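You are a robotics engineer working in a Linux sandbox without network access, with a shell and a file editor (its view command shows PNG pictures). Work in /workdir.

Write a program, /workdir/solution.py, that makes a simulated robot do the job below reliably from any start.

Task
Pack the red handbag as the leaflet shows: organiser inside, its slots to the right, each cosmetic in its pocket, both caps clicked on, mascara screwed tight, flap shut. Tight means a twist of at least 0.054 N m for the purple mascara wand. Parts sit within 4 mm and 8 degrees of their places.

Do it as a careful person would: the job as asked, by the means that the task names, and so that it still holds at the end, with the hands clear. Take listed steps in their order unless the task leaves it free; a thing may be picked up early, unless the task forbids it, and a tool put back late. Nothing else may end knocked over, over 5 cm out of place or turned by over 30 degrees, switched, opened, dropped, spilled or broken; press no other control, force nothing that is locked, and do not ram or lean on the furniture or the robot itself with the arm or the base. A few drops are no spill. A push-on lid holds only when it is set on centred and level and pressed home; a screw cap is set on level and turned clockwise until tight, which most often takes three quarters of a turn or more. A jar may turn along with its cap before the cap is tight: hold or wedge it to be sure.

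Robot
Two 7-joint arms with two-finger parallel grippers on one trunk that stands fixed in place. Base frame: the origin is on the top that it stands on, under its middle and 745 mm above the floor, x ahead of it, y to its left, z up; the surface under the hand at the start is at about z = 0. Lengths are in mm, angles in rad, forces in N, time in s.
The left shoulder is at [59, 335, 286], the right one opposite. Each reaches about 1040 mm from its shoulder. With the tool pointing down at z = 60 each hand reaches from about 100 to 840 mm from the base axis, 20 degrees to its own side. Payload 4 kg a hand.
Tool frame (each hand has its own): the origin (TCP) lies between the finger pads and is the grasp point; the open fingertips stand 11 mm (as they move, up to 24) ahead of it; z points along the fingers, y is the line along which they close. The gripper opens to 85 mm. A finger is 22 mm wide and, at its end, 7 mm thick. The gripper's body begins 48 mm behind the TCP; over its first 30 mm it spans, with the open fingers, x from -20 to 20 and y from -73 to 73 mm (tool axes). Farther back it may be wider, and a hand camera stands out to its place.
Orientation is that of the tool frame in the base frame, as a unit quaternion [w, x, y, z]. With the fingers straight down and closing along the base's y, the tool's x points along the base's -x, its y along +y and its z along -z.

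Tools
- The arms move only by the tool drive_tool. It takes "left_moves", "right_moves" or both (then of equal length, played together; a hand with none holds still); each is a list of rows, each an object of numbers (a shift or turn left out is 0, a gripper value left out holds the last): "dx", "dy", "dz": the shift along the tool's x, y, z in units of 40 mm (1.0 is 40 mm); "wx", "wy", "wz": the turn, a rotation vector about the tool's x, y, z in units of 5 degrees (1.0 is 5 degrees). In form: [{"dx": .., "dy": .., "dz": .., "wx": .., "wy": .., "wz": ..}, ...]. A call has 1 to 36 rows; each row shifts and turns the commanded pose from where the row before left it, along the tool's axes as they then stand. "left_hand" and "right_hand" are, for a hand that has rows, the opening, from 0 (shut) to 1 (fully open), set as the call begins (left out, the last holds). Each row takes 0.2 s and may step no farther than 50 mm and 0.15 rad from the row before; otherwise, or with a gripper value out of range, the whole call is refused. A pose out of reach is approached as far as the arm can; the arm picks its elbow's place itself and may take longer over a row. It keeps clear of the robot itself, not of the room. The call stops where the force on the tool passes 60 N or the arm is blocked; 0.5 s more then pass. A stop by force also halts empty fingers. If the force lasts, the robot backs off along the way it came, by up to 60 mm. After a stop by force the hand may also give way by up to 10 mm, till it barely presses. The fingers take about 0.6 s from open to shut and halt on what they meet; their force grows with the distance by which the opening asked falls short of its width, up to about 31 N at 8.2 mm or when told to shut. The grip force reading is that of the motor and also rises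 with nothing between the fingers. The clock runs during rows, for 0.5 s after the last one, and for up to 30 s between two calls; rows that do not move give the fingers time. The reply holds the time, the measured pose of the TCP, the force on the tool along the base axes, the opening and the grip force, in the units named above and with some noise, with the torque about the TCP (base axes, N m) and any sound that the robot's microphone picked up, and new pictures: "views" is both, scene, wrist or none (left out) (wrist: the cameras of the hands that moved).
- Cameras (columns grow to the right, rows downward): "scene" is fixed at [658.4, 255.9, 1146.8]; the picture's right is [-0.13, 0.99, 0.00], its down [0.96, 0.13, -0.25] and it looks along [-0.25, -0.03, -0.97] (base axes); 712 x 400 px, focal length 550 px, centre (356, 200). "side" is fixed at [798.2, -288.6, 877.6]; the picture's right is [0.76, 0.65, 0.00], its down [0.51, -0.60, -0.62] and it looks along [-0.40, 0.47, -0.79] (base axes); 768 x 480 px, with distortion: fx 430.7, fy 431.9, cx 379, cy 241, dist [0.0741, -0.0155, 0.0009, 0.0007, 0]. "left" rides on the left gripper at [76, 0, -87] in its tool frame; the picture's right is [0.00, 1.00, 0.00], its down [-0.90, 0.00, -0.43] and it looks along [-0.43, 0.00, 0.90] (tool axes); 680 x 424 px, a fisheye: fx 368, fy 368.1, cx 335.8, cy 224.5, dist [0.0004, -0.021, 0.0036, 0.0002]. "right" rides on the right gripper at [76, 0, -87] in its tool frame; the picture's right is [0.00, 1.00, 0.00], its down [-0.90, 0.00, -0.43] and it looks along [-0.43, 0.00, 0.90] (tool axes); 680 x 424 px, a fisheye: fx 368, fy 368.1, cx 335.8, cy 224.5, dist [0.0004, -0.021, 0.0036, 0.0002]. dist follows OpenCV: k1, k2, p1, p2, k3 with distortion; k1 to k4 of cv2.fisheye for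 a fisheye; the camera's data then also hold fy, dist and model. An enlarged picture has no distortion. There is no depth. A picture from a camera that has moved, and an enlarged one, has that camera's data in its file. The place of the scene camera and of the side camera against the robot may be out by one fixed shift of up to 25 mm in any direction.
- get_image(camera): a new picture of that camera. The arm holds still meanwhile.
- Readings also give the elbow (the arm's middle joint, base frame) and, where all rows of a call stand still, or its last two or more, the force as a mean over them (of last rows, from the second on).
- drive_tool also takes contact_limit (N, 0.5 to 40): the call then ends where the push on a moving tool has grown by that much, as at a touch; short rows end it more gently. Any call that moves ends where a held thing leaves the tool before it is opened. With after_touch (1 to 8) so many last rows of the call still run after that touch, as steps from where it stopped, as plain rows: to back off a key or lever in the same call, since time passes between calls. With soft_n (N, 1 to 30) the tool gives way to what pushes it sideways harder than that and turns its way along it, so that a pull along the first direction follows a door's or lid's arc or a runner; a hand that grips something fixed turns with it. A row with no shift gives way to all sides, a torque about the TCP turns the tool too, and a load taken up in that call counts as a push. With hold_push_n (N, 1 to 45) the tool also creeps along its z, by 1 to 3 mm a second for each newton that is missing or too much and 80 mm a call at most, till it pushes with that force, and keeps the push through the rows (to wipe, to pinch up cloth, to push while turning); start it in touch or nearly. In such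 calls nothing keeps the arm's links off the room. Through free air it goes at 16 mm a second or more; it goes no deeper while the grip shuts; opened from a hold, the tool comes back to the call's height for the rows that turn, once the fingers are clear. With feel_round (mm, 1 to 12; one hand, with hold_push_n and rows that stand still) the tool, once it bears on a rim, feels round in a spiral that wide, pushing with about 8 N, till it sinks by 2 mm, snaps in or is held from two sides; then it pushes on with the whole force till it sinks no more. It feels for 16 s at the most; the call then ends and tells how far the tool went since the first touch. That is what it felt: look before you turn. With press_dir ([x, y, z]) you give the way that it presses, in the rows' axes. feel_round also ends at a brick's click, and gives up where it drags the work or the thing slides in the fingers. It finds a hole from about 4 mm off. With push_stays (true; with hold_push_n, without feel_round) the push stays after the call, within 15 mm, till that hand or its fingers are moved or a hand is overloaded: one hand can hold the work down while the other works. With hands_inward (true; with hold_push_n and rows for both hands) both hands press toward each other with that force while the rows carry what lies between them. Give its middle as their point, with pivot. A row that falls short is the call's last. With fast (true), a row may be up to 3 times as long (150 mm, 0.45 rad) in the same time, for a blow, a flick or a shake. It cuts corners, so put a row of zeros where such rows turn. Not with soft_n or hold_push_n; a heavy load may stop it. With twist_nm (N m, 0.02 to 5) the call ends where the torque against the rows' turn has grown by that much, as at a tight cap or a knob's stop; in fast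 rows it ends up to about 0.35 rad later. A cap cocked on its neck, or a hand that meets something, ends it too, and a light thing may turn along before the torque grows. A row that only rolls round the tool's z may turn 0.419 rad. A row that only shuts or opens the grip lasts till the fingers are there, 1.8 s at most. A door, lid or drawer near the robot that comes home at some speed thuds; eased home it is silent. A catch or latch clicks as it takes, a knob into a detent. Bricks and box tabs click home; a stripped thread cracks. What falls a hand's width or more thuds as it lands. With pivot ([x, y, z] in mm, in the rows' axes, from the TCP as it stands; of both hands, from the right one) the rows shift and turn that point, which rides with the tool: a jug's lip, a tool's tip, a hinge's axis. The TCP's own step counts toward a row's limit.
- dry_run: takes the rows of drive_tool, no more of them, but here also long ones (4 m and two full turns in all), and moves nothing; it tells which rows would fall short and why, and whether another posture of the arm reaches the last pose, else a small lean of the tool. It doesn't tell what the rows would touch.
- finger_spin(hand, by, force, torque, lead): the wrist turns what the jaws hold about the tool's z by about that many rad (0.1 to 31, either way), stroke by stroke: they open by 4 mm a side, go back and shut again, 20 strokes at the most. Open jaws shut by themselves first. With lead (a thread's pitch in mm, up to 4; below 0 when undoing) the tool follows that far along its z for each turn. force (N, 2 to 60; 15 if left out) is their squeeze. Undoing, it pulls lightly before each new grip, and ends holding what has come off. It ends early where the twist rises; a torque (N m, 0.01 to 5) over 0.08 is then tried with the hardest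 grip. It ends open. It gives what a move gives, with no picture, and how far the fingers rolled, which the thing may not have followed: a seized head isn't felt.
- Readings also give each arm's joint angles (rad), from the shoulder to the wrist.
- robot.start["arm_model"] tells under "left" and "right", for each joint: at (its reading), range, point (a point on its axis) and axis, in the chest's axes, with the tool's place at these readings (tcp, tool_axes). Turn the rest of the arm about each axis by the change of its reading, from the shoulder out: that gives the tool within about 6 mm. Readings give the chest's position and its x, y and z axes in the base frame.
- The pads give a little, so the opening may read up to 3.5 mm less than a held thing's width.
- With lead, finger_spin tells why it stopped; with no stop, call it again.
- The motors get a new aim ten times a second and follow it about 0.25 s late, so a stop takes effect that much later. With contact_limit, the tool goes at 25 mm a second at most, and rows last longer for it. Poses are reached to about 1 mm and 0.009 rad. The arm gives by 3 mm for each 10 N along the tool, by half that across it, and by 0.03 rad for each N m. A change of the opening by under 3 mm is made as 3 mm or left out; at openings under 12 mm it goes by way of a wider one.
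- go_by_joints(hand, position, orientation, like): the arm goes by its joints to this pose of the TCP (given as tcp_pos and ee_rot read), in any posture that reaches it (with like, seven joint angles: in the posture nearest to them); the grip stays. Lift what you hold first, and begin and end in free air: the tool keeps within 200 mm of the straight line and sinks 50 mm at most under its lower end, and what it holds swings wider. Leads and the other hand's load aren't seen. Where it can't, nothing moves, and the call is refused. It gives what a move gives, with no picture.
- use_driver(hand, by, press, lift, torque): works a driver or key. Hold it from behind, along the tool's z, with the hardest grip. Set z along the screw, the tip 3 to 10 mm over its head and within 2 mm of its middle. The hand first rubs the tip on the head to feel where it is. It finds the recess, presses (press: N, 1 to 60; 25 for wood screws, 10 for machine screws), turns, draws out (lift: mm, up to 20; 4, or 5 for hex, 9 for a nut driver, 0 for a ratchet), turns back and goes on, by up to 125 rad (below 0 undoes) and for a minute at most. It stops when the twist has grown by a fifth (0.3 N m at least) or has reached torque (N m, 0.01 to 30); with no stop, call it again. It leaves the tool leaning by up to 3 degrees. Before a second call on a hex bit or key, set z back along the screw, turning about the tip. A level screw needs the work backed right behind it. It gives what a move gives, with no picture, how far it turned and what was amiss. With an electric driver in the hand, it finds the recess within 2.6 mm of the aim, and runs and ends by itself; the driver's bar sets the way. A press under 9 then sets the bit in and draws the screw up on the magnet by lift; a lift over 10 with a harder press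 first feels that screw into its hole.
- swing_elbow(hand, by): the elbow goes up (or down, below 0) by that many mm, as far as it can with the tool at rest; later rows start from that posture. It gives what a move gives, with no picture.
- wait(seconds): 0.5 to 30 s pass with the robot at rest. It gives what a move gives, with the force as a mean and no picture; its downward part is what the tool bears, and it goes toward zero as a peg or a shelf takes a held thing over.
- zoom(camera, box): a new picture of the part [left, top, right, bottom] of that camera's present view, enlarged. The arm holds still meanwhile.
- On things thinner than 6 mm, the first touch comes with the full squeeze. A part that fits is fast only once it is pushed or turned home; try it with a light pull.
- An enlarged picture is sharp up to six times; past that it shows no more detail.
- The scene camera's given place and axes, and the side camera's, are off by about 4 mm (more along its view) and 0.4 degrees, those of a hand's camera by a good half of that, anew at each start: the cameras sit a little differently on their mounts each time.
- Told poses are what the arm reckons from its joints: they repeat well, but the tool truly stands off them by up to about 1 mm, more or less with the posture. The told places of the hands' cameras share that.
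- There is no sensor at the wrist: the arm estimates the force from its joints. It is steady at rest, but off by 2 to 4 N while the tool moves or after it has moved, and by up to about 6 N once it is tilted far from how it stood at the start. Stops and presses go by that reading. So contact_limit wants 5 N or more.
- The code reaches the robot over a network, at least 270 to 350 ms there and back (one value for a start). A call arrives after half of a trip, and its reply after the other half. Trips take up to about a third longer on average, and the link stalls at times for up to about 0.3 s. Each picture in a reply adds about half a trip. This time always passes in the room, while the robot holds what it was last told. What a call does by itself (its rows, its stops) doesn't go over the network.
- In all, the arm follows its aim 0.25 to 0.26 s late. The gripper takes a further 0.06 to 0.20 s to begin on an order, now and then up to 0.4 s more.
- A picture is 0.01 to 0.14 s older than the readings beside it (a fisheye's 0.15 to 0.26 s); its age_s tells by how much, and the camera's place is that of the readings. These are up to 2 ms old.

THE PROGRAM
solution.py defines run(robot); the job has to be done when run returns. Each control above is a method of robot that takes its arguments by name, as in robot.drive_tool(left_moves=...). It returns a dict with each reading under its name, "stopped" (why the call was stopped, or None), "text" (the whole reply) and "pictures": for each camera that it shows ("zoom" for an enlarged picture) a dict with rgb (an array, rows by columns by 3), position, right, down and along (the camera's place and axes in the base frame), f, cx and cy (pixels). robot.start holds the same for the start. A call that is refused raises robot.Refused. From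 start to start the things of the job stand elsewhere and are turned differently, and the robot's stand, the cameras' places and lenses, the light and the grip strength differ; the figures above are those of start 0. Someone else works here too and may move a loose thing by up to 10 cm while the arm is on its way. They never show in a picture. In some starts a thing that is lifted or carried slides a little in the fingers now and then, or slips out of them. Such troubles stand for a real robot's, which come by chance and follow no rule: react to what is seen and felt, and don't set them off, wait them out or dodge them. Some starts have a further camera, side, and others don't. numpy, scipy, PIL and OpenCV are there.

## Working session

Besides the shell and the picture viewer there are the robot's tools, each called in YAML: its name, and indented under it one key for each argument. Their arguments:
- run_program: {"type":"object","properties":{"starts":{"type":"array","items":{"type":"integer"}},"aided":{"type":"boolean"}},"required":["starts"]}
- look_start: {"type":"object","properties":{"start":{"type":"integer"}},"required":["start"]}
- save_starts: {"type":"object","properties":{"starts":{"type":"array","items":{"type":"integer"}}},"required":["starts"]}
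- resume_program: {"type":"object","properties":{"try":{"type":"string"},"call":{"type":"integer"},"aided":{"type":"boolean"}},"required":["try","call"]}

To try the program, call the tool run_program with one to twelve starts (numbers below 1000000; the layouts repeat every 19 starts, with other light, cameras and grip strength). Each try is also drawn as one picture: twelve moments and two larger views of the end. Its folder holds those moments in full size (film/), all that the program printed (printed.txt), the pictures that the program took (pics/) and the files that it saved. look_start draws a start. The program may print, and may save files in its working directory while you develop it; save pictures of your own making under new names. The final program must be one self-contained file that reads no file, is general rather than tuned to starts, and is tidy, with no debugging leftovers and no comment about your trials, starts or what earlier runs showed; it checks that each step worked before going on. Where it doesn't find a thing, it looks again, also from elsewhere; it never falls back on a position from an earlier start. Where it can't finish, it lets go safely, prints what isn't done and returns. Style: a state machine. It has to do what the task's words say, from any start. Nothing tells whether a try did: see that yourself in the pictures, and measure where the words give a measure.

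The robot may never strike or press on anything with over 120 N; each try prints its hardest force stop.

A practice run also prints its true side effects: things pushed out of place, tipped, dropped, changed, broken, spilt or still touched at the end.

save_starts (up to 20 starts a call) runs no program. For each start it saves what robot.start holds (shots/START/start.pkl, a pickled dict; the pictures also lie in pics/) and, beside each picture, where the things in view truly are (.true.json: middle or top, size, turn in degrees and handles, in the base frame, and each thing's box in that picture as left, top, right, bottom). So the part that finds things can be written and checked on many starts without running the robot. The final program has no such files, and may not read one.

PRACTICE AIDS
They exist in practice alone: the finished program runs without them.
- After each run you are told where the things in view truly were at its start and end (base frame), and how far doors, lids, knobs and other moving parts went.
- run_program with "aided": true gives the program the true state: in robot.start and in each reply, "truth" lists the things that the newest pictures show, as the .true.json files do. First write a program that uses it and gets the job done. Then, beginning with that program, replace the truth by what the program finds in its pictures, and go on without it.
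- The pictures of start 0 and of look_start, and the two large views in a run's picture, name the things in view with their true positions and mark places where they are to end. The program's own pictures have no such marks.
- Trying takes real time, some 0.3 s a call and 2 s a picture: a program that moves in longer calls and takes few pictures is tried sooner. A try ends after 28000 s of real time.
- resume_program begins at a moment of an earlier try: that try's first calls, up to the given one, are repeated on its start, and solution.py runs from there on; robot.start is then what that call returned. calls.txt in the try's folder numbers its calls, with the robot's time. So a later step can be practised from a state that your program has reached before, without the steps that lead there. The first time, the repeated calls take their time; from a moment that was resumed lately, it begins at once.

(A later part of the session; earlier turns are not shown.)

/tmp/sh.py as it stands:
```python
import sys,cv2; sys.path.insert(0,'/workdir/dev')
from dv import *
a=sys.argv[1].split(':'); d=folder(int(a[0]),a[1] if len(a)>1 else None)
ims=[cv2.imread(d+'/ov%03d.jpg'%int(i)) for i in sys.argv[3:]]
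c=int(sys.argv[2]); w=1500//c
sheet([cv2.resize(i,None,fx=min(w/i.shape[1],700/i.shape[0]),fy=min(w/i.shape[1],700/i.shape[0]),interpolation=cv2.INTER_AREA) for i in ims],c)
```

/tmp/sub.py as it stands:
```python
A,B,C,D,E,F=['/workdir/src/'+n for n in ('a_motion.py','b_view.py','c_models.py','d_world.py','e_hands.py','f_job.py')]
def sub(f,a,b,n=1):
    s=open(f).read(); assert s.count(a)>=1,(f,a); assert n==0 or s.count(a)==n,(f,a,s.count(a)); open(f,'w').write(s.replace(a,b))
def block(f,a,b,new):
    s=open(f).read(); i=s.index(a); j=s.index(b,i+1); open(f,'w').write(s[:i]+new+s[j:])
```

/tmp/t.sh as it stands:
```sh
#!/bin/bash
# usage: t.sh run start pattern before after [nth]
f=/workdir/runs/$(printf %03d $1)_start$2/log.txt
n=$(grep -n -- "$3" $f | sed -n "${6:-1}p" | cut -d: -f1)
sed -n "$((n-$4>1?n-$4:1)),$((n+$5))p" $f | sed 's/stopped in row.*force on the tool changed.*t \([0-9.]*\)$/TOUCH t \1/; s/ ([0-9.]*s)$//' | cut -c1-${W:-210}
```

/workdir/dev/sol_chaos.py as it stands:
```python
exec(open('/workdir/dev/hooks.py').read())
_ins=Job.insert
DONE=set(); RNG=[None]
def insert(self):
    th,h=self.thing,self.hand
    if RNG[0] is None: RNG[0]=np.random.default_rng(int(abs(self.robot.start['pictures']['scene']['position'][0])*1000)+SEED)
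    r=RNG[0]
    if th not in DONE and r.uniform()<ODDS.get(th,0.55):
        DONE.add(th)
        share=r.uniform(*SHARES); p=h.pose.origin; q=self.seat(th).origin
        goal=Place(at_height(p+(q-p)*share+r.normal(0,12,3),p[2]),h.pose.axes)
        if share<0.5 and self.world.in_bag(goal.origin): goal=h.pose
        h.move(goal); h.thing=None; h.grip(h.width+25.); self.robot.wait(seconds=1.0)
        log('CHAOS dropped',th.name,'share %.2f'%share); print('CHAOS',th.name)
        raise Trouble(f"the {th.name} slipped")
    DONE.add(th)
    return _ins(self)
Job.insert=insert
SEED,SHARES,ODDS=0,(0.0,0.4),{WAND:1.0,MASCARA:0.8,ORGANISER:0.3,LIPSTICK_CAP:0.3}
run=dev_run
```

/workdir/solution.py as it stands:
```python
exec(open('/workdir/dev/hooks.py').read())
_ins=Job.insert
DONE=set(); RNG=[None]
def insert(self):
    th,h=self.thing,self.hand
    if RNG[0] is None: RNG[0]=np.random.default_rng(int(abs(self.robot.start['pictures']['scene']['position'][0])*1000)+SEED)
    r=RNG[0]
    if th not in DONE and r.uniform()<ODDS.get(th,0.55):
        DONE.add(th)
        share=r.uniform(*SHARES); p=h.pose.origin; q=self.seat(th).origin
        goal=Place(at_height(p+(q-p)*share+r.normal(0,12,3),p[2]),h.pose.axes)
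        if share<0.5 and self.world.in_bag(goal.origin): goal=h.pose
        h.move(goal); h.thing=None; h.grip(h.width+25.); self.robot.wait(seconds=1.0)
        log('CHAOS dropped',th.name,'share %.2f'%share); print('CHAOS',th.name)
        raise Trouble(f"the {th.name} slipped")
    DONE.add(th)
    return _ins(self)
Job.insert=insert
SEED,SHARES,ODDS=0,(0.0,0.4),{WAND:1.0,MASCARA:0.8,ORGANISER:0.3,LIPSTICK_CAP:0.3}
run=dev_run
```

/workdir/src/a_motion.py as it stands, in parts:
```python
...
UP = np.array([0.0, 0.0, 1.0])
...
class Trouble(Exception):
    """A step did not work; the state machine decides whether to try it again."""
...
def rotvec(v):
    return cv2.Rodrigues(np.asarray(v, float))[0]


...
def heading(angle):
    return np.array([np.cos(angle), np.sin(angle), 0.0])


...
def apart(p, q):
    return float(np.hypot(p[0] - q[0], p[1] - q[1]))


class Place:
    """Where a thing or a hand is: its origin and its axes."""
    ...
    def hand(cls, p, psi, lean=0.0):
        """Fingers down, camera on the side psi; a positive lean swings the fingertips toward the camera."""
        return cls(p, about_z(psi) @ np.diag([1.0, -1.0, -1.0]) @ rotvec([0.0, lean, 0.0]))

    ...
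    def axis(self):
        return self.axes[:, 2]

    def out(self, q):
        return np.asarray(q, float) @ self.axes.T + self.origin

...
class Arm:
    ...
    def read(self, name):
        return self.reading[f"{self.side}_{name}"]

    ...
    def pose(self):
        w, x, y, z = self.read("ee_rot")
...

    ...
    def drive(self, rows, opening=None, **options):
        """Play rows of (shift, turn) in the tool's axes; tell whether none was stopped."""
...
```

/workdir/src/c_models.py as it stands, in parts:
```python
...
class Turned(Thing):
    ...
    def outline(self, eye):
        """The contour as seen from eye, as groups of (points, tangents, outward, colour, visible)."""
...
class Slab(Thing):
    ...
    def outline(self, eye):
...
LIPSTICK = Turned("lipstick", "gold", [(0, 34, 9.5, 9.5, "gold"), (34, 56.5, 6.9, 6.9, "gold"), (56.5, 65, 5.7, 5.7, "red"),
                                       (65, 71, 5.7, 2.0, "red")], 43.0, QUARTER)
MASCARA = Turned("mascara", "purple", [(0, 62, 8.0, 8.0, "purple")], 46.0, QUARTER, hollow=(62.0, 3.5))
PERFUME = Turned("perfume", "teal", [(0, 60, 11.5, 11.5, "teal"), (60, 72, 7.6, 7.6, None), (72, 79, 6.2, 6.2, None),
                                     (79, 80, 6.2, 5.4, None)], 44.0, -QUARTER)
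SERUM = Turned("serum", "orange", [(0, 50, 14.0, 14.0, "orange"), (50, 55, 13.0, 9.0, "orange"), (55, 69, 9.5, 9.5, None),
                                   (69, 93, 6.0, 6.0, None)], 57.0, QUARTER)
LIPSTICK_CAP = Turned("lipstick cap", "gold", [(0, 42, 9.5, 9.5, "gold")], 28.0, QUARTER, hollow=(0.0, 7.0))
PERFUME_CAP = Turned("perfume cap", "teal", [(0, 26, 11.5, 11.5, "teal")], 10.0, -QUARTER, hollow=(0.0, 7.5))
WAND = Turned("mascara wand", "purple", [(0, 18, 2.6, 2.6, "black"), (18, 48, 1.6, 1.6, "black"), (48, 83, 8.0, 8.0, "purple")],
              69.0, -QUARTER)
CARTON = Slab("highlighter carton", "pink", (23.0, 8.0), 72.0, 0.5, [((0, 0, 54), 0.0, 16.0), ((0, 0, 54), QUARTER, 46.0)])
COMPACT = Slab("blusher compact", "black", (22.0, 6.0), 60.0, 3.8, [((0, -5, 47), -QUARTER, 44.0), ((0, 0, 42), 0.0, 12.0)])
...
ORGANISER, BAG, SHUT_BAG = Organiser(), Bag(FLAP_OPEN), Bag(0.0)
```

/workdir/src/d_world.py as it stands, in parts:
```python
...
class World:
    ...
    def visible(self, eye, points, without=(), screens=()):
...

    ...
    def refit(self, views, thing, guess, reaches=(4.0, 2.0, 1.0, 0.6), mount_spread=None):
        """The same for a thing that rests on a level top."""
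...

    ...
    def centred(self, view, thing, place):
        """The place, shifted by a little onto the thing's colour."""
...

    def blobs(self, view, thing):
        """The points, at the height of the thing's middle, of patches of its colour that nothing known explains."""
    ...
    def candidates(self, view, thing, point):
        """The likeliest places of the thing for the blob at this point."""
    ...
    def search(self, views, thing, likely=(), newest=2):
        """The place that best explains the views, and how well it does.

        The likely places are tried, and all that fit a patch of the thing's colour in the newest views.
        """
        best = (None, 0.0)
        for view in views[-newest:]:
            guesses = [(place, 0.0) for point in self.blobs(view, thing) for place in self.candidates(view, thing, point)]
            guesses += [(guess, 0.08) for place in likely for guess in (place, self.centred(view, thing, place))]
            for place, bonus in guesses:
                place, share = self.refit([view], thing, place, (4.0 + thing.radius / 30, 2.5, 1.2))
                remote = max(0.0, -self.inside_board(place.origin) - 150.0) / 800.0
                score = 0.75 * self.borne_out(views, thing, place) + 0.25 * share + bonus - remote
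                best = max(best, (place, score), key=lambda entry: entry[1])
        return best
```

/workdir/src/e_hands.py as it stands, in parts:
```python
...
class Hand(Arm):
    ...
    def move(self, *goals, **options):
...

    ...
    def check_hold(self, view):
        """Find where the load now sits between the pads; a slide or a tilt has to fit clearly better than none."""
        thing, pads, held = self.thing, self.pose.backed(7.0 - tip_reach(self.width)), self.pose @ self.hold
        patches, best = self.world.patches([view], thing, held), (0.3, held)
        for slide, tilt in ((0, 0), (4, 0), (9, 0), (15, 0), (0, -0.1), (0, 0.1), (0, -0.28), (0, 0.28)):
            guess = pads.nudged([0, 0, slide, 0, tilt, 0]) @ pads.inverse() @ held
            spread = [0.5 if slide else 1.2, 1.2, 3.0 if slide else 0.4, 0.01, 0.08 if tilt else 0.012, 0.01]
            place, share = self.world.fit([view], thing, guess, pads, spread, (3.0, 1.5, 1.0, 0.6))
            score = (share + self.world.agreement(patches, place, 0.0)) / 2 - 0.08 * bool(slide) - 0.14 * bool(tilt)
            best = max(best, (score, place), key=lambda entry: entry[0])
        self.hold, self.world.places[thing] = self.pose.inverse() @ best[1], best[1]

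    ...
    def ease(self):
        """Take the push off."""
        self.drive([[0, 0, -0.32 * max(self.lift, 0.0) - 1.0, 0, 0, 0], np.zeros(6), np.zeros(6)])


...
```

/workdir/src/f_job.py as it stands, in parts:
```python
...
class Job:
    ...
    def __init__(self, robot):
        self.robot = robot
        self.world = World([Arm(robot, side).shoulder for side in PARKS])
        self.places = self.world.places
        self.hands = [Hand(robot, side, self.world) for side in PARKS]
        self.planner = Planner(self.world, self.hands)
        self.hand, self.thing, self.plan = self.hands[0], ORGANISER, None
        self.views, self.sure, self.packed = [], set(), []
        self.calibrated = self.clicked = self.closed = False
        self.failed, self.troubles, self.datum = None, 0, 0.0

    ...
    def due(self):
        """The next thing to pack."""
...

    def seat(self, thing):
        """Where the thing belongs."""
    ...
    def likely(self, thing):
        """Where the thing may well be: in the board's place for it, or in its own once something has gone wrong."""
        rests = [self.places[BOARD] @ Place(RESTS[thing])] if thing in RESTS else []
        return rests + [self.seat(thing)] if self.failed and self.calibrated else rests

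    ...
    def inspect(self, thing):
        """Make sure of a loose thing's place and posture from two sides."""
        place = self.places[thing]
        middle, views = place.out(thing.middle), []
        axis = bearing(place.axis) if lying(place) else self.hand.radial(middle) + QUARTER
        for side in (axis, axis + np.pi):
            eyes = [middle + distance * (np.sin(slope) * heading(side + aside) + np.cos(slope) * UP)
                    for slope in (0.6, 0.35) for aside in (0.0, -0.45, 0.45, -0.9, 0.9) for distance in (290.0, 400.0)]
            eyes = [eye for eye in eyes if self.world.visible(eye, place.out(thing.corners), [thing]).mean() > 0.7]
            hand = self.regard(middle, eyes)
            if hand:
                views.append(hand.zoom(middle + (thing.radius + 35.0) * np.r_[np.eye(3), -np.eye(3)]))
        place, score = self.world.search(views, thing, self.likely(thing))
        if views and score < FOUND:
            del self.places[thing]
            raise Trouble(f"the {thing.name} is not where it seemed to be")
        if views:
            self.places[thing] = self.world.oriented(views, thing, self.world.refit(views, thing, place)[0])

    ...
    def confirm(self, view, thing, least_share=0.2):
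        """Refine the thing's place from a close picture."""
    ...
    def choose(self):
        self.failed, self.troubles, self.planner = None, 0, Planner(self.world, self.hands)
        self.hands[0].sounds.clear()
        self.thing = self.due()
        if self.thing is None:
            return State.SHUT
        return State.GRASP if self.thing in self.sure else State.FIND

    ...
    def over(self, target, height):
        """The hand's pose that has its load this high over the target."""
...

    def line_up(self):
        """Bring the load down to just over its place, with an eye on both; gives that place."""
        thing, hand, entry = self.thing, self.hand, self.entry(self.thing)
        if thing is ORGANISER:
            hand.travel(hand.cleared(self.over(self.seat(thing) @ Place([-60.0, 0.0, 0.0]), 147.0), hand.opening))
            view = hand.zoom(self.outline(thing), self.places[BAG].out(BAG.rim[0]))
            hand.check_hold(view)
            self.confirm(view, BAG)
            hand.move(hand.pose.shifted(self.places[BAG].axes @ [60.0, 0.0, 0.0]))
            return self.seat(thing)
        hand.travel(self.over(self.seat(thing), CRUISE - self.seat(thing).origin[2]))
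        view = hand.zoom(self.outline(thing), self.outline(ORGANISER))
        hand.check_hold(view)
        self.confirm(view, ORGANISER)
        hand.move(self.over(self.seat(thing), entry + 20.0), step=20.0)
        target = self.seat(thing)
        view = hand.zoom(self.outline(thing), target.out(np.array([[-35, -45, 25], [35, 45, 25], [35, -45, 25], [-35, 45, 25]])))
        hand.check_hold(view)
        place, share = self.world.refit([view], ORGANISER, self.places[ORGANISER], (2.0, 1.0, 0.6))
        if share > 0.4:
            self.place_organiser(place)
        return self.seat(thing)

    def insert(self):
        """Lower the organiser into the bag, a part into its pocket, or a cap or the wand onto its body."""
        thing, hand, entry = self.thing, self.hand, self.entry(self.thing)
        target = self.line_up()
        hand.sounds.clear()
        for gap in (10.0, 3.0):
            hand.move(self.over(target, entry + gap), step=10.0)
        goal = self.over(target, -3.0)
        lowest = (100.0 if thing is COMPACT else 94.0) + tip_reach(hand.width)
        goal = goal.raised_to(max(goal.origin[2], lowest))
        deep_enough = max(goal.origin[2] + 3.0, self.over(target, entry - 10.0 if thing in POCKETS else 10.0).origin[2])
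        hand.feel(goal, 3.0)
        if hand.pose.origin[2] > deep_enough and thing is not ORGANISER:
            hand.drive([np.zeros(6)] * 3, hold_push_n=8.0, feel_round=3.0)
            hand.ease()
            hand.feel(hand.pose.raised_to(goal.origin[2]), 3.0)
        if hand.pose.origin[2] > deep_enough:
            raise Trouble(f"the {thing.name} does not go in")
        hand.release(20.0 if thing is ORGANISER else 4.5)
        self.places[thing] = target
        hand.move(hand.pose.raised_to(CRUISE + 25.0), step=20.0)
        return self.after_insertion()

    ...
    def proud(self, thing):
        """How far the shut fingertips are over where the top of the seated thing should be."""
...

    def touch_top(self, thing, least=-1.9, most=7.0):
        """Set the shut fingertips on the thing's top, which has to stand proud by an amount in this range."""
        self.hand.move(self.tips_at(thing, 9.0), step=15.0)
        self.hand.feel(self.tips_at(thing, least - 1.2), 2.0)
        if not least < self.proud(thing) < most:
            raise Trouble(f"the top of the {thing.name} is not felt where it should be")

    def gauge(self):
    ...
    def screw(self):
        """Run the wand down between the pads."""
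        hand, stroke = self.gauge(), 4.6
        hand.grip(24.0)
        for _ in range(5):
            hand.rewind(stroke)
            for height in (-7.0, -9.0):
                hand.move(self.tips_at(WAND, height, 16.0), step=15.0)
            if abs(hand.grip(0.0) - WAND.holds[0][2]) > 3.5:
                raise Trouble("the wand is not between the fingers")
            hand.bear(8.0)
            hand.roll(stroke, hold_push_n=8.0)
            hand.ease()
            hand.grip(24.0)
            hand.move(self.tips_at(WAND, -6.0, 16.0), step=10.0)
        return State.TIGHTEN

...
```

```bash
cd /workdir; cat > /tmp/p.py <<'E'
exec(open('/tmp/sub.py').read())
block(D,"        best = (None, 0.0)\n        for view in views[-newest:]:","                remote = max",'''        best = (None, 0.0)
        for view in views[-newest:]:
            guesses = [(place, None) for point in self.blobs(view, thing) for place in self.candidates(view, thing, point)]
            guesses += [(guess, place) for place in likely for guess in (place, self.centred(view, thing, place))]
            slack = 3.5 if view.camera.mount.any() else 10.0
            for place, home in guesses:
                place, share = self.refit([view], thing, place, (4.0 + thing.radius / 30, 2.5, 1.2))
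                bonus = 0.08 - 0.04 * max(0.0, apart(place.origin, home.origin) - slack) if home else 0.0
''')
sub(F,'''        middle, views = place.out(thing.middle), []
''','''        middle, views = place.out(thing.middle), []
        upper = np.maximum(self.outline(thing), [-np.inf, -np.inf, middle[2] + 0.4 * np.ptp(self.outline(thing)[:, 2])])
''')
sub(F,"self.world.visible(eye, place.out(thing.corners), [thing]).mean() > 0.7","self.world.visible(eye, upper, [thing]).mean() > 0.7")
sub(E,"((0, 0), (4, 0), (9, 0), (15, 0), (0, -0.1), (0, 0.1), (0, -0.28), (0, 0.28))","((0, 0), (4, 0), (9, 0), (15, 0), (-5, 0), (-11, 0), (0, -0.1), (0, 0.1), (0, -0.28), (0, 0.28))")
sub(E,'''        self.drive([[0, 0, -0.32 * max(self.lift, 0.0) - 1.0, 0, 0, 0], np.zeros(6), np.zeros(6)])''',
'''        self.drive([np.r_[(0.32 * max(self.lift, 0.0) + 1.0) * UP @ self.pose.axes, 0, 0, 0], np.zeros(6), np.zeros(6)])''')
sub(F,"hand.drive([np.zeros(6)] * 3, hold_push_n=8.0, feel_round=3.0)","hand.drive([np.zeros(6)] * 3, hold_push_n=8.0, feel_round=3.0, press_dir=(-UP @ hand.pose.axes).tolist())")
sub(F,'''in the board's place for it, or in its own once something has gone wrong."""''','''in the board's place for it, or in its own once it has been brought there."""''')
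sub(F,"return rests + [self.seat(thing)] if self.failed and self.calibrated else rests","return rests + [self.seat(thing)] if self.delivered else rests")
sub(F,"self.calibrated = self.clicked = self.closed = False","self.calibrated = self.delivered = self.clicked = self.closed = False")
sub(F,"        self.thing = self.due()\n        if self.thing is None","        self.thing, self.delivered = self.due(), False\n        if self.thing is None")
sub(F,'''        target = self.line_up()
''','''        self.delivered = True
        target = self.line_up()
''')
sub(F,'''        if not least < self.proud(thing) < most:
''','''        if not least < self.proud(thing) < most:
            self.delivered &= thing is not self.thing or self.proud(thing) > least
''')
sub(F,'''                raise Trouble("the wand is not between the fingers")
''','''                self.delivered = hand.opening > 2.0
                raise Trouble("the wand is not between the fingers")
''')
E
python3 /tmp/p.py; W=200 /tmp/t.sh 48 2 "CHAOS dropped perfume cap" 0 40 | grep -v "^ #.*drive l [0-9]*  \[\|left_hand': 1.0\|shot"; W=200 /tmp/t.sh 48 2 "organiser is no longer" 9 8; grep -A12 "CHAOS dropped" runs/048*/log.txt | grep "CHAOS\|search" | grep -v handbag | sed 's/.*log.txt.//' | cut -c1-130
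```

```text
CHAOS dropped perfume cap share 0.31
== RECOVER perfume cap call 110 t 206.0
    search handbag -> handbag [316.  315.1 120.6] 0.7 0.94 TRUE [366.0, 314.0, 80.0] 91.0 t0
    refit organiser [366.  315.1  78. ] 0.8 share 0.90 moved [ 0.2 -0.8  0. ] TRUE [366.0, 315.0, 78.0] 91.0 t0 ov052
== FIND perfume cap call 113 t 210.3
    search perfume cap -> perfume cap [426.  181.1  35. ] 0.0 0.87 TRUE [427.0, 181.0, 35.0] 90.0 t0
    search perfume cap -> perfume cap [426.3 181.   35. ] 0.0 0.90 TRUE [427.0, 181.0, 35.0] 90.0 t0
    refit perfume cap [426.2 181.   35. ] 0.0 share 0.60 moved [-0.  0.  0.] TRUE [427.0, 181.0, 35.0] 90.0 t0 ov053
    hollowness perfume cap (np.float32(-0.0003015995), np.float64(26.0)) ov054
    hollowness perfume cap (np.float32(-0.010753632), np.float64(26.0)) ov055
== GRASP perfume cap call 121 t 223.1
    plan perfume cap left cost 0.05 direct True tcp [426. 181.  56.] psi -59 axis [ 0.  0. -1.] open 37 out 1 landing None
 #122 drive l 5 {'left_hand': 0.44} [426.4, 182.0, 186.6] F [-1.6, -1.5, -0.7] op 37.6 E [174, 224, 677]   t 226.2
    refit perfume cap [426.8 181.2  35. ] 0.0 share 0.79 moved [0.6 0.2 0. ] TRUE [427.0, 181.0, 35.0] 90.0 t0 ov056
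 #126 drive l 9 {'contact_limit': 6.0} [427.1, 179.9, 75.3] F [-1.5, -0.4, 0.1] op 37.6 E [240, 187, 638] TOUCH t 231.6
!! TROUBLE the fingers met something on their way to the perfume cap
== RECOVER perfume cap call 126 t 231.6
== FIND perfume cap call 127 t 233.8
    search perfume cap -> perfume cap [480.9 206.2  35. ] 0.0 0.82 TRUE [482.0, 205.0, 35.0] 93.0 t0
 #284 drive l 1 {'left_hand': 0.0} [308.1, 57.0, 49.3] F [-1.1, -0.9, 0.4] op 15.5 E [297, 52, 494]   t 514.8
 #285 drive l 8  [309.1, 57.4, 176.7] F [-1.2, -2.2, -1.8] op 15.5 E [268, 92, 563]   t 517.2
== INSERT mascara wand call 285 t 517.2
 #286 drive l 3  [308.9, 57.7, 222.1] F [-1.6, -3.0, 0.5] op 15.5 E [258, 105, 581]   t 518.8
 #287 drive l 17  [366.3, 271.3, 274.2] F [-0.6, -0.6, -0.8] op 15.5 E [127, 418, 692]   t 523.1
 #288 drive l 2  [365.5, 269.5, 229.6] F [0.5, -0.5, -1.8] op 15.5 E [155, 445, 679]   t 524.3
 #289 shot 54 left 
    hold mascara wand shift [0.3 0.5 0.1] turn [0.1 0.1 0.2] share 0.70 agree 0.80  true-old(tool) [-0.6 -0.8  0.5] tilt 1 ov085
    refit organiser [366.1 315.5  78. ] 1.1 share 0.00 moved [0. 0. 0.] TRUE [367.0, 315.0, 78.0] 91.0 t0 ov086
!! TROUBLE the organiser is no longer where it was
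== RECOVER mascara wand call 289 t 524.3
 #290 drive l 2  [366.7, 270.0, 243.6] F [1.1, 1.5, -0.9] op 15.5 E [146, 437, 683]   t 526.5
 #291 drive l 13  [339.7, 379.1, 374.9] F [-1.9, -0.1, 0.5] op 15.5 E [-7, 258, 695]   t 530.0
 #292 shot 55 left 
    search handbag -> handbag [315.4 314.8 120.6] 0.7 0.93 TRUE [366.0, 315.0, 80.0] 91.0 t0
    refit organiser [365.6 314.8  78. ] 1.0 share 0.89 moved [-0.   0.1  0. ] TRUE [367.0, 315.0, 78.0] 91.0 t0 ov087
== INSERT mascara wand call 292 t 530.0
 #293 drive l 13  [365.6, 270.5, 244.4] F [-0.3, -0.5, -2.4] op 15.5 E [147, 435, 684]   t 534.9
CHAOS dropped mascara share 0.38
    search mascara -> mascara [359.3 130.6  53. ] 0.0 0.92 TRUE [358.0, 130.0, 53.0] 83.0 t0 (0.2s)
CHAOS dropped perfume cap share 0.23
    search perfume cap -> perfume cap [450.7 141.8  35. ] 0.0 0.86 TRUE [449.0, 142.0, 35.0] 89.0 t0 (0.2s)
CHAOS dropped mascara wand share 0.27
    search mascara wand -> mascara wand [376.3 240.   90.5] -1.1 0.47 TRUE [217.0, 29.0, -737.0] 157.0 t90 (0.1s)
CHAOS dropped perfume share 0.18
    search perfume -> perfume [317.6 135.   62. ] 0.0 0.73 TRUE [317.0, 136.0, 62.0] 85.0 t0 (0.4s)
CHAOS dropped mascara share 0.31
    search mascara -> mascara [345.7 120.2  53. ] 0.0 0.86 TRUE [345.0, 121.0, 41.0] 79.0 t0 (0.2s)
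CHAOS dropped lipstick share 0.24
    search lipstick -> lipstick [324.9  39.7  57.5] 0.0 0.52 TRUE [324.0, 41.0, 58.0] 97.0 t0 (0.3s)
CHAOS dropped perfume cap share 0.05
    search perfume cap -> perfume cap [422.1 114.   35. ] -4.1 0.92 TRUE [420.0, 116.0, 35.0] 86.0 t0 (0.2s)
CHAOS dropped mascara wand share 0.06
    search mascara wand -> mascara wand [439.3  67.6  30. ] LY 9 0.78 TRUE [439.0, 69.0, 30.0] 98.0 t90 (0.5s)
CHAOS dropped perfume share 0.26
    search perfume -> perfume [279.7 117.5  62. ] 0.0 0.73 TRUE [279.0, 118.0, 62.0] 1.0 t0 (0.4s)
CHAOS dropped lipstick share 0.01
    search lipstick -> lipstick [215.9 -60.2  45.5] -46.2 0.09 TRUE [219.0, -69.0, 58.0] 45.0 t0 (0.4s)
CHAOS dropped mascara wand share 0.18
    search mascara wand -> mascara wand [377.7  -3.1  30. ] LY 63 0.72 TRUE [376.0, -2.0, 30.0] 154.0 t90 (0.4s)
CHAOS dropped highlighter carton share 0.21
    search highlighter carton -> highlighter carton [525.4 326.6  58. ] 134.9 0.95 TRUE [524.0, 327.0, 58.0] 45.0 t0 (0.6s)
CHAOS dropped serum share 0.02
    search serum -> serum [610.4 289.4  68.5] 0.0 0.70 TRUE [609.0, 290.0, 69.0] 44.0 t0 (1.1s)
CHAOS dropped perfume share 0.23
    search perfume -> perfume [ 509.3 -107.    11.5] LY -69 0.84 TRUE [510.0, -108.0, 12.0] 22.0 t90 (0.5s)
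CHAOS dropped mascara share 0.00
    search mascara -> mascara [382.4  59.4  41. ] -0.8 0.90 TRUE [382.0, 59.0, 53.0] 82.0 t0 (0.2s)
    search mascara -> None 0.00 TRUE [382.0, 59.0, 53.0] 82.0 t0 (0.0s)
CHAOS dropped perfume cap share 0.31
    search perfume cap -> perfume cap [426.  181.1  35. ] 0.0 0.87 TRUE [427.0, 181.0, 35.0] 90.0 t0 (0.2s)
CHAOS dropped mascara wand share 0.26
    search mascara wand -> mascara wand [369.2  56.4  30. ] LY -55 0.72 TRUE [369.0, 58.0, 30.0] 35.0 t90 (0.4s)
CHAOS dropped organiser share 0.06
    search organiser -> organiser [286.4  51.8  72. ] -2.3 0.84 TRUE [285.0, 51.0, 72.0] 88.0 t0 (0.3s)
CHAOS dropped perfume share 0.27
    search perfume -> perfume [437.  148.8  33.5] LY -7 0.84 TRUE [436.0, 148.0, 34.0] 83.0 t90 (0.6s)
CHAOS dropped lipstick share 0.28
    search lipstick -> lipstick [386.4  79.8  31.5] LY 85 0.83 TRUE [384.0, 79.0, 32.0] 173.0 t89 (0.5s)
CHAOS dropped perfume cap share 0.09
    search perfume cap -> perfume cap [430.  141.   33.5] LY -4 0.88 TRUE [428.0, 139.0, 33.0] 86.0 t89 (0.2s)
CHAOS dropped mascara wand share 0.07
    search mascara wand -> mascara wand [460.8 199.5  30. ] LY -88 0.75 TRUE [458.0, 201.0, 30.0] -178.0 t90 (0.4s)
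CHAOS dropped serum share 0.33
    search serum -> serum [427.4 456.7  68.5] 0.0 0.49 TRUE [427.0, 456.0, 69.0] 88.0 t0 (0.8s)
```

```bash
cd /workdir; W=260 /tmp/t.sh 48 2 "fingers met" 9 8;  python3 /tmp/sh.py 48:2 2 56 86
```

```text
    hollowness perfume cap (np.float32(-0.010753632), np.float64(26.0)) ov055
== GRASP perfume cap call 121 t 223.1
    plan perfume cap left cost 0.05 direct True tcp [426. 181.  56.] psi -59 axis [ 0.  0. -1.] open 37 out 1 landing None
 #122 drive l 5 {'left_hand': 0.44} [426.4, 182.0, 186.6] F [-1.6, -1.5, -0.7] op 37.6 E [174, 224, 677]   t 226.2
 #123 drive l 3  [425.7, 181.2, 126.0] F [0.2, -1.5, -0.2] op 37.6 E [206, 203, 660]   t 227.6
 #124 shot 28 left 
    refit perfume cap [426.8 181.2  35. ] 0.0 share 0.79 moved [0.6 0.2 0. ] TRUE [427.0, 181.0, 35.0] 90.0 t0 ov056
 #125 drive l 4  [426.7, 180.9, 85.6] F [-1.1, -0.1, -0.9] op 37.6 E [233, 190, 643]   t 229.7
 #126 drive l 9 {'contact_limit': 6.0} [427.1, 179.9, 75.3] F [-1.5, -0.4, 0.1] op 37.6 E [240, 187, 638] TOUCH t 231.6
!! TROUBLE the fingers met something on their way to the perfume cap
== RECOVER perfume cap call 126 t 231.6
 #127 drive l 7  [426.8, 180.7, 172.9] F [-0.3, -1.7, -1.3] op 37.6 E [180, 222, 674]   t 233.8
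== FIND perfume cap call 127 t 233.8
 #128 drive l 2  [426.8, 180.1, 186.8] F [-1.8, -0.6, -1.0] op 37.6 E [174, 227, 678]   t 235.2
 #129 drive l 5 {'left_hand': 1.0} [403.0, 222.8, 334.0] F [-1.2, -2.9, -1.1] op 85.1 E [54, 342, 706]   t 237.0
 #130 shot 29 left 
    search perfume cap -> perfume cap [480.9 206.2  35. ] 0.0 0.82 TRUE [482.0, 205.0, 35.0] 93.0 t0
 #131 drive l 9 {'left_hand': 1.0} [518.8, 377.9, 178.8] F [-0.5, -0.1, -0.8] op 85.1 E [277, 337, 646]   t 240.5
```

View /workdir/my/a.png

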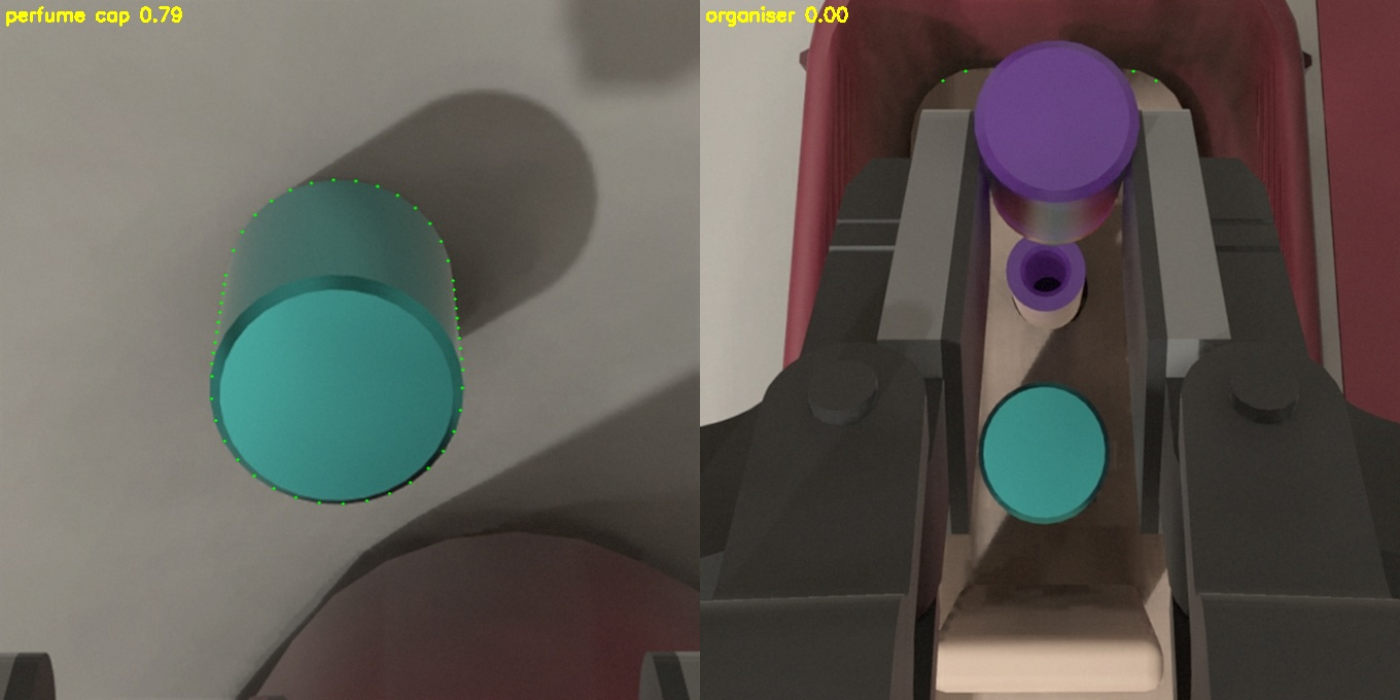

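```bash
cd /workdir; cat > /tmp/p.py <<'E'
exec(open('/tmp/sub.py').read())
sub(F,'''        hand.check_hold(view)
        self.confirm(view, ORGANISER)
        hand.move(self.over(self.seat(thing), entry + 20.0), step=20.0)
''','''        hand.check_hold(view)
        if abs(hand.pose.axis[2]) > 0.9:  # Leaning fingers hide the organiser.
            self.confirm(view, ORGANISER)
        hand.move(self.over(self.seat(thing), entry + 20.0), step=20.0)
''')
G='/workdir/dev/sol_chaos.py'
sub(G,"        h.move(goal);","        if th is not ORGANISER: goal=Place(goal.origin-[0,0,30*(share<.25)],rotvec(heading(r.uniform(0,7))*0.3)@goal.axes)\n        h.move(goal);")
sub(G,"SEED,SHARES,ODDS=0,(0.0,0.4),{WAND:1.0,MASCARA:0.8,ORGANISER:0.3,LIPSTICK_CAP:0.3}","SEED,SHARES,ODDS=1,(0.0,0.35),{WAND:.8,MASCARA:0.8,ORGANISER:0.2,LIPSTICK_CAP:0.1,PERFUME:.2,PERFUME_CAP:.3,LIPSTICK:.4,COMPACT:.9,CARTON:.9,SERUM:.9}")
E
python3 /tmp/p.py; cp dev/sol_chaos.py solution.py
```

```text
(no output)
```

run_program:
  starts: [96,109,103,105,3,4]
  aided: true

```text
start 96: the program ran to its end; ended at 988 s after 512 calls; force stops 0; side effects: none; picture: runs/049_start96/film.png
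truly, at the start (base frame, mm): red handbag middle [374.0, 303.0, 80.0], turned 89.0 degrees; beige organiser middle [263.0, 48.0, 72.0], turned 89.0 degrees; gold lipstick middle [381.0, -27.0, 46.0], turned 89.0 degrees; purple mascara middle [383.0, 43.0, 41.0], turned 89.0 degrees; teal perfume spray middle [385.0, 113.0, 50.0], turned 89.0 degrees; orange serum bottle middle [439.0, 502.0, 69.0], turned 89.0 degrees; pink highlighter carton middle [329.0, 524.0, 46.0], turned 89.0 degrees; black blusher compact middle [331.0, 604.0, 40.0], turned 89.0 degrees; gold lipstick cap middle [461.0, -29.0, 31.0], turned 89.0 degrees; purple mascara wand middle [463.0, 41.0, 70.0], turned 89.0 degrees; teal perfume cap middle [464.0, 111.0, 35.0], turned 89.0 degrees; red handbag flap middle [264.0, 306.0, 163.0], turned to 172.0 degrees (shut 0.0, open 172.0); steel wand stand middle [463.0, 41.0, 49.0], turned 89.0 degrees; white work board middle [364.0, 303.0, 11.0], turned 89.0 degrees
truly, at the end (base frame, mm): red handbag middle [374.0, 303.0, 80.0], turned 89.0 degrees; beige organiser middle [375.0, 304.0, 78.0], turned 89.0 degrees; gold lipstick middle [373.0, 208.0, 71.0], turned 121.0 degrees; purple mascara middle [374.0, 240.0, 66.0], turned 107.0 degrees; teal perfume spray middle [374.0, 273.0, 75.0], turned 76.0 degrees; orange serum bottle middle [439.0, 502.0, 69.0], turned 89.0 degrees; pink highlighter carton middle [313.0, 465.0, 30.0], turned 35.0 degrees; black blusher compact middle [378.0, 404.0, 65.0], turned -91.0 degrees; gold lipstick cap middle [373.0, 208.0, 90.0], turned 102.0 degrees; purple mascara wand middle [374.0, 240.0, 91.0], turned -174.0 degrees; teal perfume cap middle [374.0, 273.0, 108.0], turned 88.0 degrees; red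 handbag flap middle [264.0, 306.0, 163.0], turned to 172.0 degrees (shut 0.0, open 172.0); handbag leaflet middle [3.0, 657.0, 133.0], turned 100.0 degrees
truly, parts that move: red handbag flap turns from 0 (shut) to 172 (open) degrees: 172 at the start, 172 to 172 on the way, 172 at the end
CHAOS perfume
insert: the perfume slipped
CHAOS mascara
insert: the mascara slipped
CHAOS blusher compact
insert: the blusher compact slipped
CHAOS highlighter carton
insert: the highlighter carton slipped
find: the highlighter carton is not where it seemed to be
find: the highlighter carton is not where it seemed to be
find: the highlighter carton is not where it seemed to be
grasp: the highlighter carton is not between the fingers
grasp: the highlighter carton is no longer where it was
grasp: the highlighter carton is not between the fingers
grasp: the highlighter carton is no longer where it was
Not done: highlighter carton, serum, flap.

start 109: the program ran to its end; ended at 1572 s after 791 calls; force stops 0; side effects: none; picture: runs/049_start109/film.png
truly, at the start (base frame, mm): red handbag middle [376.0, 329.0, 80.0], turned 89.0 degrees; beige organiser middle [267.0, 73.0, 72.0], turned 89.0 degrees; gold lipstick middle [385.0, -1.0, 46.0], turned 89.0 degrees; purple mascara middle [387.0, 69.0, 41.0], turned 89.0 degrees; teal perfume spray middle [492.0, -70.0, 40.0], turned 2.0 degrees; orange serum bottle middle [439.0, 528.0, 69.0], turned 89.0 degrees; pink highlighter carton middle [329.0, 550.0, 46.0], turned 89.0 degrees; black blusher compact middle [330.0, 630.0, 40.0], turned 89.0 degrees; gold lipstick cap middle [465.0, -2.0, 31.0], turned 89.0 degrees; purple mascara wand middle [467.0, 68.0, 70.0], turned 89.0 degrees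; teal perfume cap middle [468.0, 138.0, 35.0], turned 89.0 degrees; red handbag flap middle [266.0, 331.0, 163.0], turned to 172.0 degrees (shut 0.0, open 172.0); white work board middle [366.0, 329.0, 11.0], turned 89.0 degrees; steel wand stand middle [467.0, 68.0, 49.0], turned 89.0 degrees
truly, at the end (base frame, mm): red handbag middle [376.0, 329.0, 80.0], turned 89.0 degrees; beige organiser middle [377.0, 329.0, 78.0], turned 89.0 degrees; gold lipstick middle [376.0, 233.0, 71.0], turned 136.0 degrees; purple mascara middle [376.0, 266.0, 66.0], turned 65.0 degrees; teal perfume spray middle [377.0, 298.0, 75.0], turned 6.0 degrees; orange serum bottle middle [379.0, 572.0, 36.0], turned 46.0 degrees; pink highlighter carton middle [379.0, 398.0, 71.0], turned 89.0 degrees; black blusher compact middle [379.0, 430.0, 65.0], turned 89.0 degrees; gold lipstick cap middle [376.0, 233.0, 90.0], turned 104.0 degrees; purple mascara wand middle [376.0, 266.0, 91.0], turned 117.0 degrees; teal perfume cap middle [377.0, 298.0, 109.0], turned -57.0 degrees; red handbag flap middle [266.0, 331.0, 163.0], turned to 172.0 degrees (shut 0.0, open 172.0); handbag leaflet middle [14.0, 658.0, 133.0], turned 102.0 degrees
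truly, parts that move: red handbag flap turns from 0 (shut) to 172 (open) degrees: 172 at the start, 172 to 172 on the way, 172 at the end
CHAOS lipstick
insert: the lipstick slipped
CHAOS perfume cap
insert: the perfume cap slipped
CHAOS mascara wand
insert: the mascara wand slipped
CHAOS blusher compact
insert: the blusher compact slipped
grasp: the blusher compact is not between the fingers
CHAOS highlighter carton
insert: the highlighter carton slipped
set_down: go_by_joints was refused: it found no way there; nothing moved
set_down: go_by_joints was refused: it found no way there; nothing moved
set_down: the left hand was held up on its way
set_down: go_by_joints was refused: it found no way there; nothing moved
set_down: go_by_joints was refused: it found no way there; nothing moved
CHAOS serum
insert: the serum slipped
find: the serum is not where it seemed to be
find: the serum is not where it seemed to be
find: the serum is not where it seemed to be
find: the serum is not where it seemed to be
find: the serum is not where it seemed to be
find: the serum is not where it seemed to be
find: the serum is not where it seemed to be
Not done: serum, flap.

start 103: the program ran to its end; ended at 1063 s after 533 calls; force stops 0; side effects: none; picture: runs/049_start103/film.png
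truly, at the start (base frame, mm): red handbag middle [343.0, 310.0, 80.0], turned 86.0 degrees; beige organiser middle [221.0, 59.0, 72.0], turned 86.0 degrees; gold lipstick middle [336.0, -21.0, 46.0], turned 86.0 degrees; purple mascara middle [340.0, 49.0, 41.0], turned 86.0 degrees; teal perfume spray middle [345.0, 119.0, 50.0], turned 86.0 degrees; orange serum bottle middle [417.0, 505.0, 69.0], turned 86.0 degrees; pink highlighter carton middle [308.0, 533.0, 46.0], turned 86.0 degrees; black blusher compact middle [314.0, 612.0, 40.0], turned 86.0 degrees; gold lipstick cap middle [415.0, -26.0, 31.0], turned 86.0 degrees; purple mascara wand middle [420.0, 44.0, 70.0], turned 86.0 degrees; teal perfume cap middle [425.0, 114.0, 35.0], turned 86.0 degrees; red handbag flap middle [233.0, 317.0, 163.0], turned to 172.0 degrees (shut 0.0, open 172.0); steel wand stand middle [420.0, 44.0, 49.0], turned 86.0 degrees; white work board middle [333.0, 310.0, 11.0], turned 86.0 degrees
truly, at the end (base frame, mm): red handbag middle [344.0, 310.0, 80.0], turned 86.0 degrees; beige organiser middle [345.0, 309.0, 78.0], turned 86.0 degrees; gold lipstick middle [339.0, 213.0, 71.0], turned 120.0 degrees; purple mascara middle [341.0, 246.0, 66.0], turned 59.0 degrees; teal perfume spray middle [343.0, 278.0, 75.0], turned 88.0 degrees; orange serum bottle middle [348.0, 343.0, 82.0], turned 99.0 degrees; pink highlighter carton middle [350.0, 378.0, 71.0], turned 86.0 degrees; black blusher compact middle [352.0, 410.0, 65.0], turned -94.0 degrees; gold lipstick cap middle [339.0, 213.0, 90.0], turned 101.0 degrees; purple mascara wand middle [341.0, 246.0, 91.0], turned 61.0 degrees; teal perfume cap middle [343.0, 278.0, 108.0], turned 86.0 degrees; red handbag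 flap middle [364.0, 308.0, 126.0], turned to -0.0 degrees (shut 0.0, open 172.0); handbag leaflet middle [-21.0, 662.0, 133.0], turned 91.0 degrees
truly, parts that move: red handbag flap turns from 0 (shut) to 172 (open) degrees: 172 at the start, -0 to 172 on the way, -0 at the end
CHAOS mascara
insert: the mascara slipped
CHAOS blusher compact
insert: the blusher compact slipped
find: the blusher compact is not where it seemed to be
find: the blusher compact is not where it seemed to be
CHAOS highlighter carton
insert: the highlighter carton slipped
CHAOS serum
insert: the serum slipped
The handbag is packed and shut.

start 105: the program ran to its end; ended at 422 s after 161 calls; force stops 0; side effects: none; picture: runs/049_start105/film.png
truly, at the start (base frame, mm): red handbag middle [437.0, 191.0, 80.0], turned 44.0 degrees; beige organiser middle [178.0, 87.0, 72.0], turned 44.0 degrees; gold lipstick middle [210.0, -49.0, 46.0], turned 44.0 degrees; purple mascara middle [260.0, -1.0, 41.0], turned 44.0 degrees; teal perfume spray middle [300.0, 313.0, 40.0], turned -170.0 degrees; orange serum bottle middle [622.0, 287.0, 69.0], turned 44.0 degrees; pink highlighter carton middle [560.0, 380.0, 46.0], turned 44.0 degrees; black blusher compact middle [617.0, 435.0, 40.0], turned 44.0 degrees; gold lipstick cap middle [265.0, -107.0, 31.0], turned 44.0 degrees; purple mascara wand middle [316.0, -58.0, 70.0], turned 44.0 degrees; teal perfume cap middle [366.0, -10.0, 35.0], turned 44.0 degrees; red handbag flap middle [360.0, 270.0, 163.0], turned to 172.0 degrees (shut 0.0, open 172.0); steel wand stand middle [316.0, -58.0, 49.0], turned 44.0 degrees; handbag leaflet middle [289.0, 597.0, 133.0], turned 50.0 degrees; white work board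 middle [430.0, 198.0, 11.0], turned 44.0 degrees
truly, at the end (base frame, mm): red handbag middle [437.0, 191.0, 80.0], turned 44.0 degrees; beige organiser middle [438.0, 191.0, 78.0], turned 44.0 degrees; gold lipstick middle [210.0, -49.0, 46.0], turned 44.0 degrees; purple mascara middle [260.0, -1.0, 41.0], turned 44.0 degrees; teal perfume spray middle [201.0, 201.0, 33.0], turned -124.0 degrees; orange serum bottle middle [622.0, 287.0, 69.0], turned 44.0 degrees; pink highlighter carton middle [560.0, 380.0, 46.0], turned 44.0 degrees; black blusher compact middle [617.0, 435.0, 40.0], turned 44.0 degrees; gold lipstick cap middle [265.0, -107.0, 31.0], turned 44.0 degrees; purple mascara wand middle [316.0, -58.0, 70.0], turned 44.0 degrees; teal perfume cap middle [366.0, -10.0, 35.0], turned 44.0 degrees; handbag leaflet middle [289.0, 597.0, 133.0], turned 50.0 degrees; red handbag flap middle [360.0, 270.0, 163.0], turned to 172.0 degrees (shut 0.0, open 172.0)
truly, parts that move: red handbag flap turns from 0 (shut) to 172 (open) degrees: 172 at the start, 172 to 172 on the way, 172 at the end
CHAOS perfume
insert: the perfume slipped
grasp: no hand can get at the perfume
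grasp: no hand can get at the perfume
grasp: no hand can get at the perfume
grasp: no hand can get at the perfume
grasp: no hand can get at the perfume
grasp: no hand can get at the perfume
grasp: no hand can get at the perfume
Not done: perfume, mascara, lipstick, perfume cap, lipstick cap, mascara wand, blusher compact, highlighter carton, serum, flap.

start 3: the program ran to its end; ended at 1079 s after 550 calls; force stops 0; side effects: none; picture: runs/049_start3/film.png
truly, at the start (base frame, mm): red handbag middle [346.0, 328.0, 80.0], turned 88.0 degrees; beige organiser middle [232.0, 74.0, 72.0], turned 88.0 degrees; gold lipstick middle [417.0, -65.0, 36.0], turned -6.0 degrees; purple mascara middle [351.0, 68.0, 41.0], turned 88.0 degrees; teal perfume spray middle [354.0, 137.0, 50.0], turned 88.0 degrees; orange serum bottle middle [413.0, 526.0, 69.0], turned 88.0 degrees; pink highlighter carton middle [304.0, 550.0, 46.0], turned 88.0 degrees; black blusher compact middle [307.0, 630.0, 40.0], turned 88.0 degrees; gold lipstick cap middle [429.0, -5.0, 31.0], turned 88.0 degrees; purple mascara wand middle [431.0, 65.0, 70.0], turned 88.0 degrees; teal perfume cap middle [434.0, 135.0, 35.0], turned 88.0 degrees; steel wand stand middle [431.0, 65.0, 49.0], turned 88.0 degrees; red handbag flap middle [236.0, 332.0, 163.0], turned to 172.0 degrees (shut 0.0, open 172.0); white work board middle [336.0, 328.0, 11.0], turned 88.0 degrees
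truly, at the end (base frame, mm): red handbag middle [346.0, 328.0, 80.0], turned 88.0 degrees; beige organiser middle [347.0, 329.0, 78.0], turned 88.0 degrees; gold lipstick middle [344.0, 233.0, 71.0], turned 29.0 degrees; purple mascara middle [345.0, 265.0, 66.0], turned -16.0 degrees; teal perfume spray middle [346.0, 298.0, 75.0], turned -133.0 degrees; orange serum bottle middle [413.0, 526.0, 69.0], turned 88.0 degrees; pink highlighter carton middle [304.0, 550.0, 46.0], turned 88.0 degrees; black blusher compact middle [392.0, 615.0, 28.0], turned 113.0 degrees; gold lipstick cap middle [344.0, 233.0, 90.0], turned 102.0 degrees; purple mascara wand middle [345.0, 265.0, 91.0], turned -90.0 degrees; teal perfume cap middle [346.0, 298.0, 108.0], turned 151.0 degrees; red handbag flap middle [236.0, 332.0, 163.0], turned to 172.0 degrees (shut 0.0, open 172.0); handbag leaflet middle [-34.0, 636.0, 133.0], turned 103.0 degrees
truly, parts that move: red handbag flap turns from 0 (shut) to 172 (open) degrees: 172 at the start, 172 to 172 on the way, 172 at the end
CHAOS perfume
insert: the perfume slipped
grasp: no hand can get at the perfume
CHAOS mascara
insert: the mascara slipped
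CHAOS perfume cap
insert: the perfume cap slipped
CHAOS mascara wand
insert: the mascara wand slipped
CHAOS blusher compact
insert: the blusher compact slipped
find: the blusher compact is not where it seemed to be
find: the blusher compact is not where it seemed to be
find: the blusher compact is not where it seemed to be
find: the blusher compact is not where it seemed to be
find: the blusher compact is not where it seemed to be
find: the blusher compact is not where it seemed to be
find: the blusher compact is not where it seemed to be
Not done: blusher compact, highlighter carton, serum, flap.

start 4: the program ran to its end; ended at 1103 s after 547 calls; force stops 2, the hardest at 60 N; side effects: none; picture: runs/049_start4/film.png
truly, at the start (base frame, mm): red handbag middle [343.0, 327.0, 80.0], turned 88.0 degrees; beige organiser middle [230.0, 73.0, 72.0], turned 88.0 degrees; gold lipstick middle [546.0, 50.0, 9.0], turned 87.0 degrees; purple mascara middle [350.0, 67.0, 41.0], turned 88.0 degrees; teal perfume spray middle [352.0, 137.0, 50.0], turned 88.0 degrees; orange serum bottle middle [410.0, 525.0, 69.0], turned 88.0 degrees; pink highlighter carton middle [301.0, 549.0, 46.0], turned 88.0 degrees; black blusher compact middle [303.0, 629.0, 40.0], turned 88.0 degrees; gold lipstick cap middle [530.0, -73.0, 10.0], turned -127.0 degrees; purple mascara wand middle [430.0, 64.0, 70.0], turned 88.0 degrees; teal perfume cap middle [432.0, 134.0, 35.0], turned 88.0 degrees; red handbag flap middle [233.0, 331.0, 163.0], turned to 172.0 degrees (shut 0.0, open 172.0); steel wand stand middle [430.0, 64.0, 49.0], turned 88.0 degrees; white work board middle [333.0, 328.0, 11.0], turned 88.0 degrees
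truly, at the end (base frame, mm): red handbag middle [344.0, 328.0, 80.0], turned 88.0 degrees; beige organiser middle [345.0, 328.0, 78.0], turned 88.0 degrees; gold lipstick middle [342.0, 232.0, 71.0], turned 123.0 degrees; purple mascara middle [343.0, 265.0, 66.0], turned -93.0 degrees; teal perfume spray middle [344.0, 297.0, 75.0], turned 88.0 degrees; orange serum bottle middle [411.0, 525.0, 69.0], turned 88.0 degrees; pink highlighter carton middle [301.0, 549.0, 46.0], turned 88.0 degrees; black blusher compact middle [375.0, 529.0, 28.0], turned -88.0 degrees; gold lipstick cap middle [342.0, 232.0, 90.0], turned -24.0 degrees; purple mascara wand middle [343.0, 265.0, 91.0], turned -32.0 degrees; teal perfume cap middle [344.0, 297.0, 108.0], turned 88.0 degrees; red handbag flap middle [234.0, 332.0, 163.0], turned to 172.0 degrees (shut 0.0, open 172.0)
truly, parts that move: red handbag flap turns from 0 (shut) to 172 (open) degrees: 172 at the start, 172 to 172 on the way, 172 at the end
grasp: the organiser is not between the fingers
CHAOS organiser
insert: the organiser slipped
CHAOS mascara
insert: the mascara slipped
grasp: the left hand was held up on its way
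grasp: the left hand was held up on its way
CHAOS mascara wand
insert: the mascara wand slipped
CHAOS blusher compact
insert: the blusher compact slipped
find: the blusher compact is not where it seemed to be
find: the blusher compact is not where it seemed to be
find: the blusher compact is not where it seemed to be
grasp: no hand can get at the blusher compact
find: the blusher compact is not where it seemed to be
find: the blusher compact is not where it seemed to be
grasp: no hand can get at the blusher compact
Not done: blusher compact, highlighter carton, serum, flap.
```

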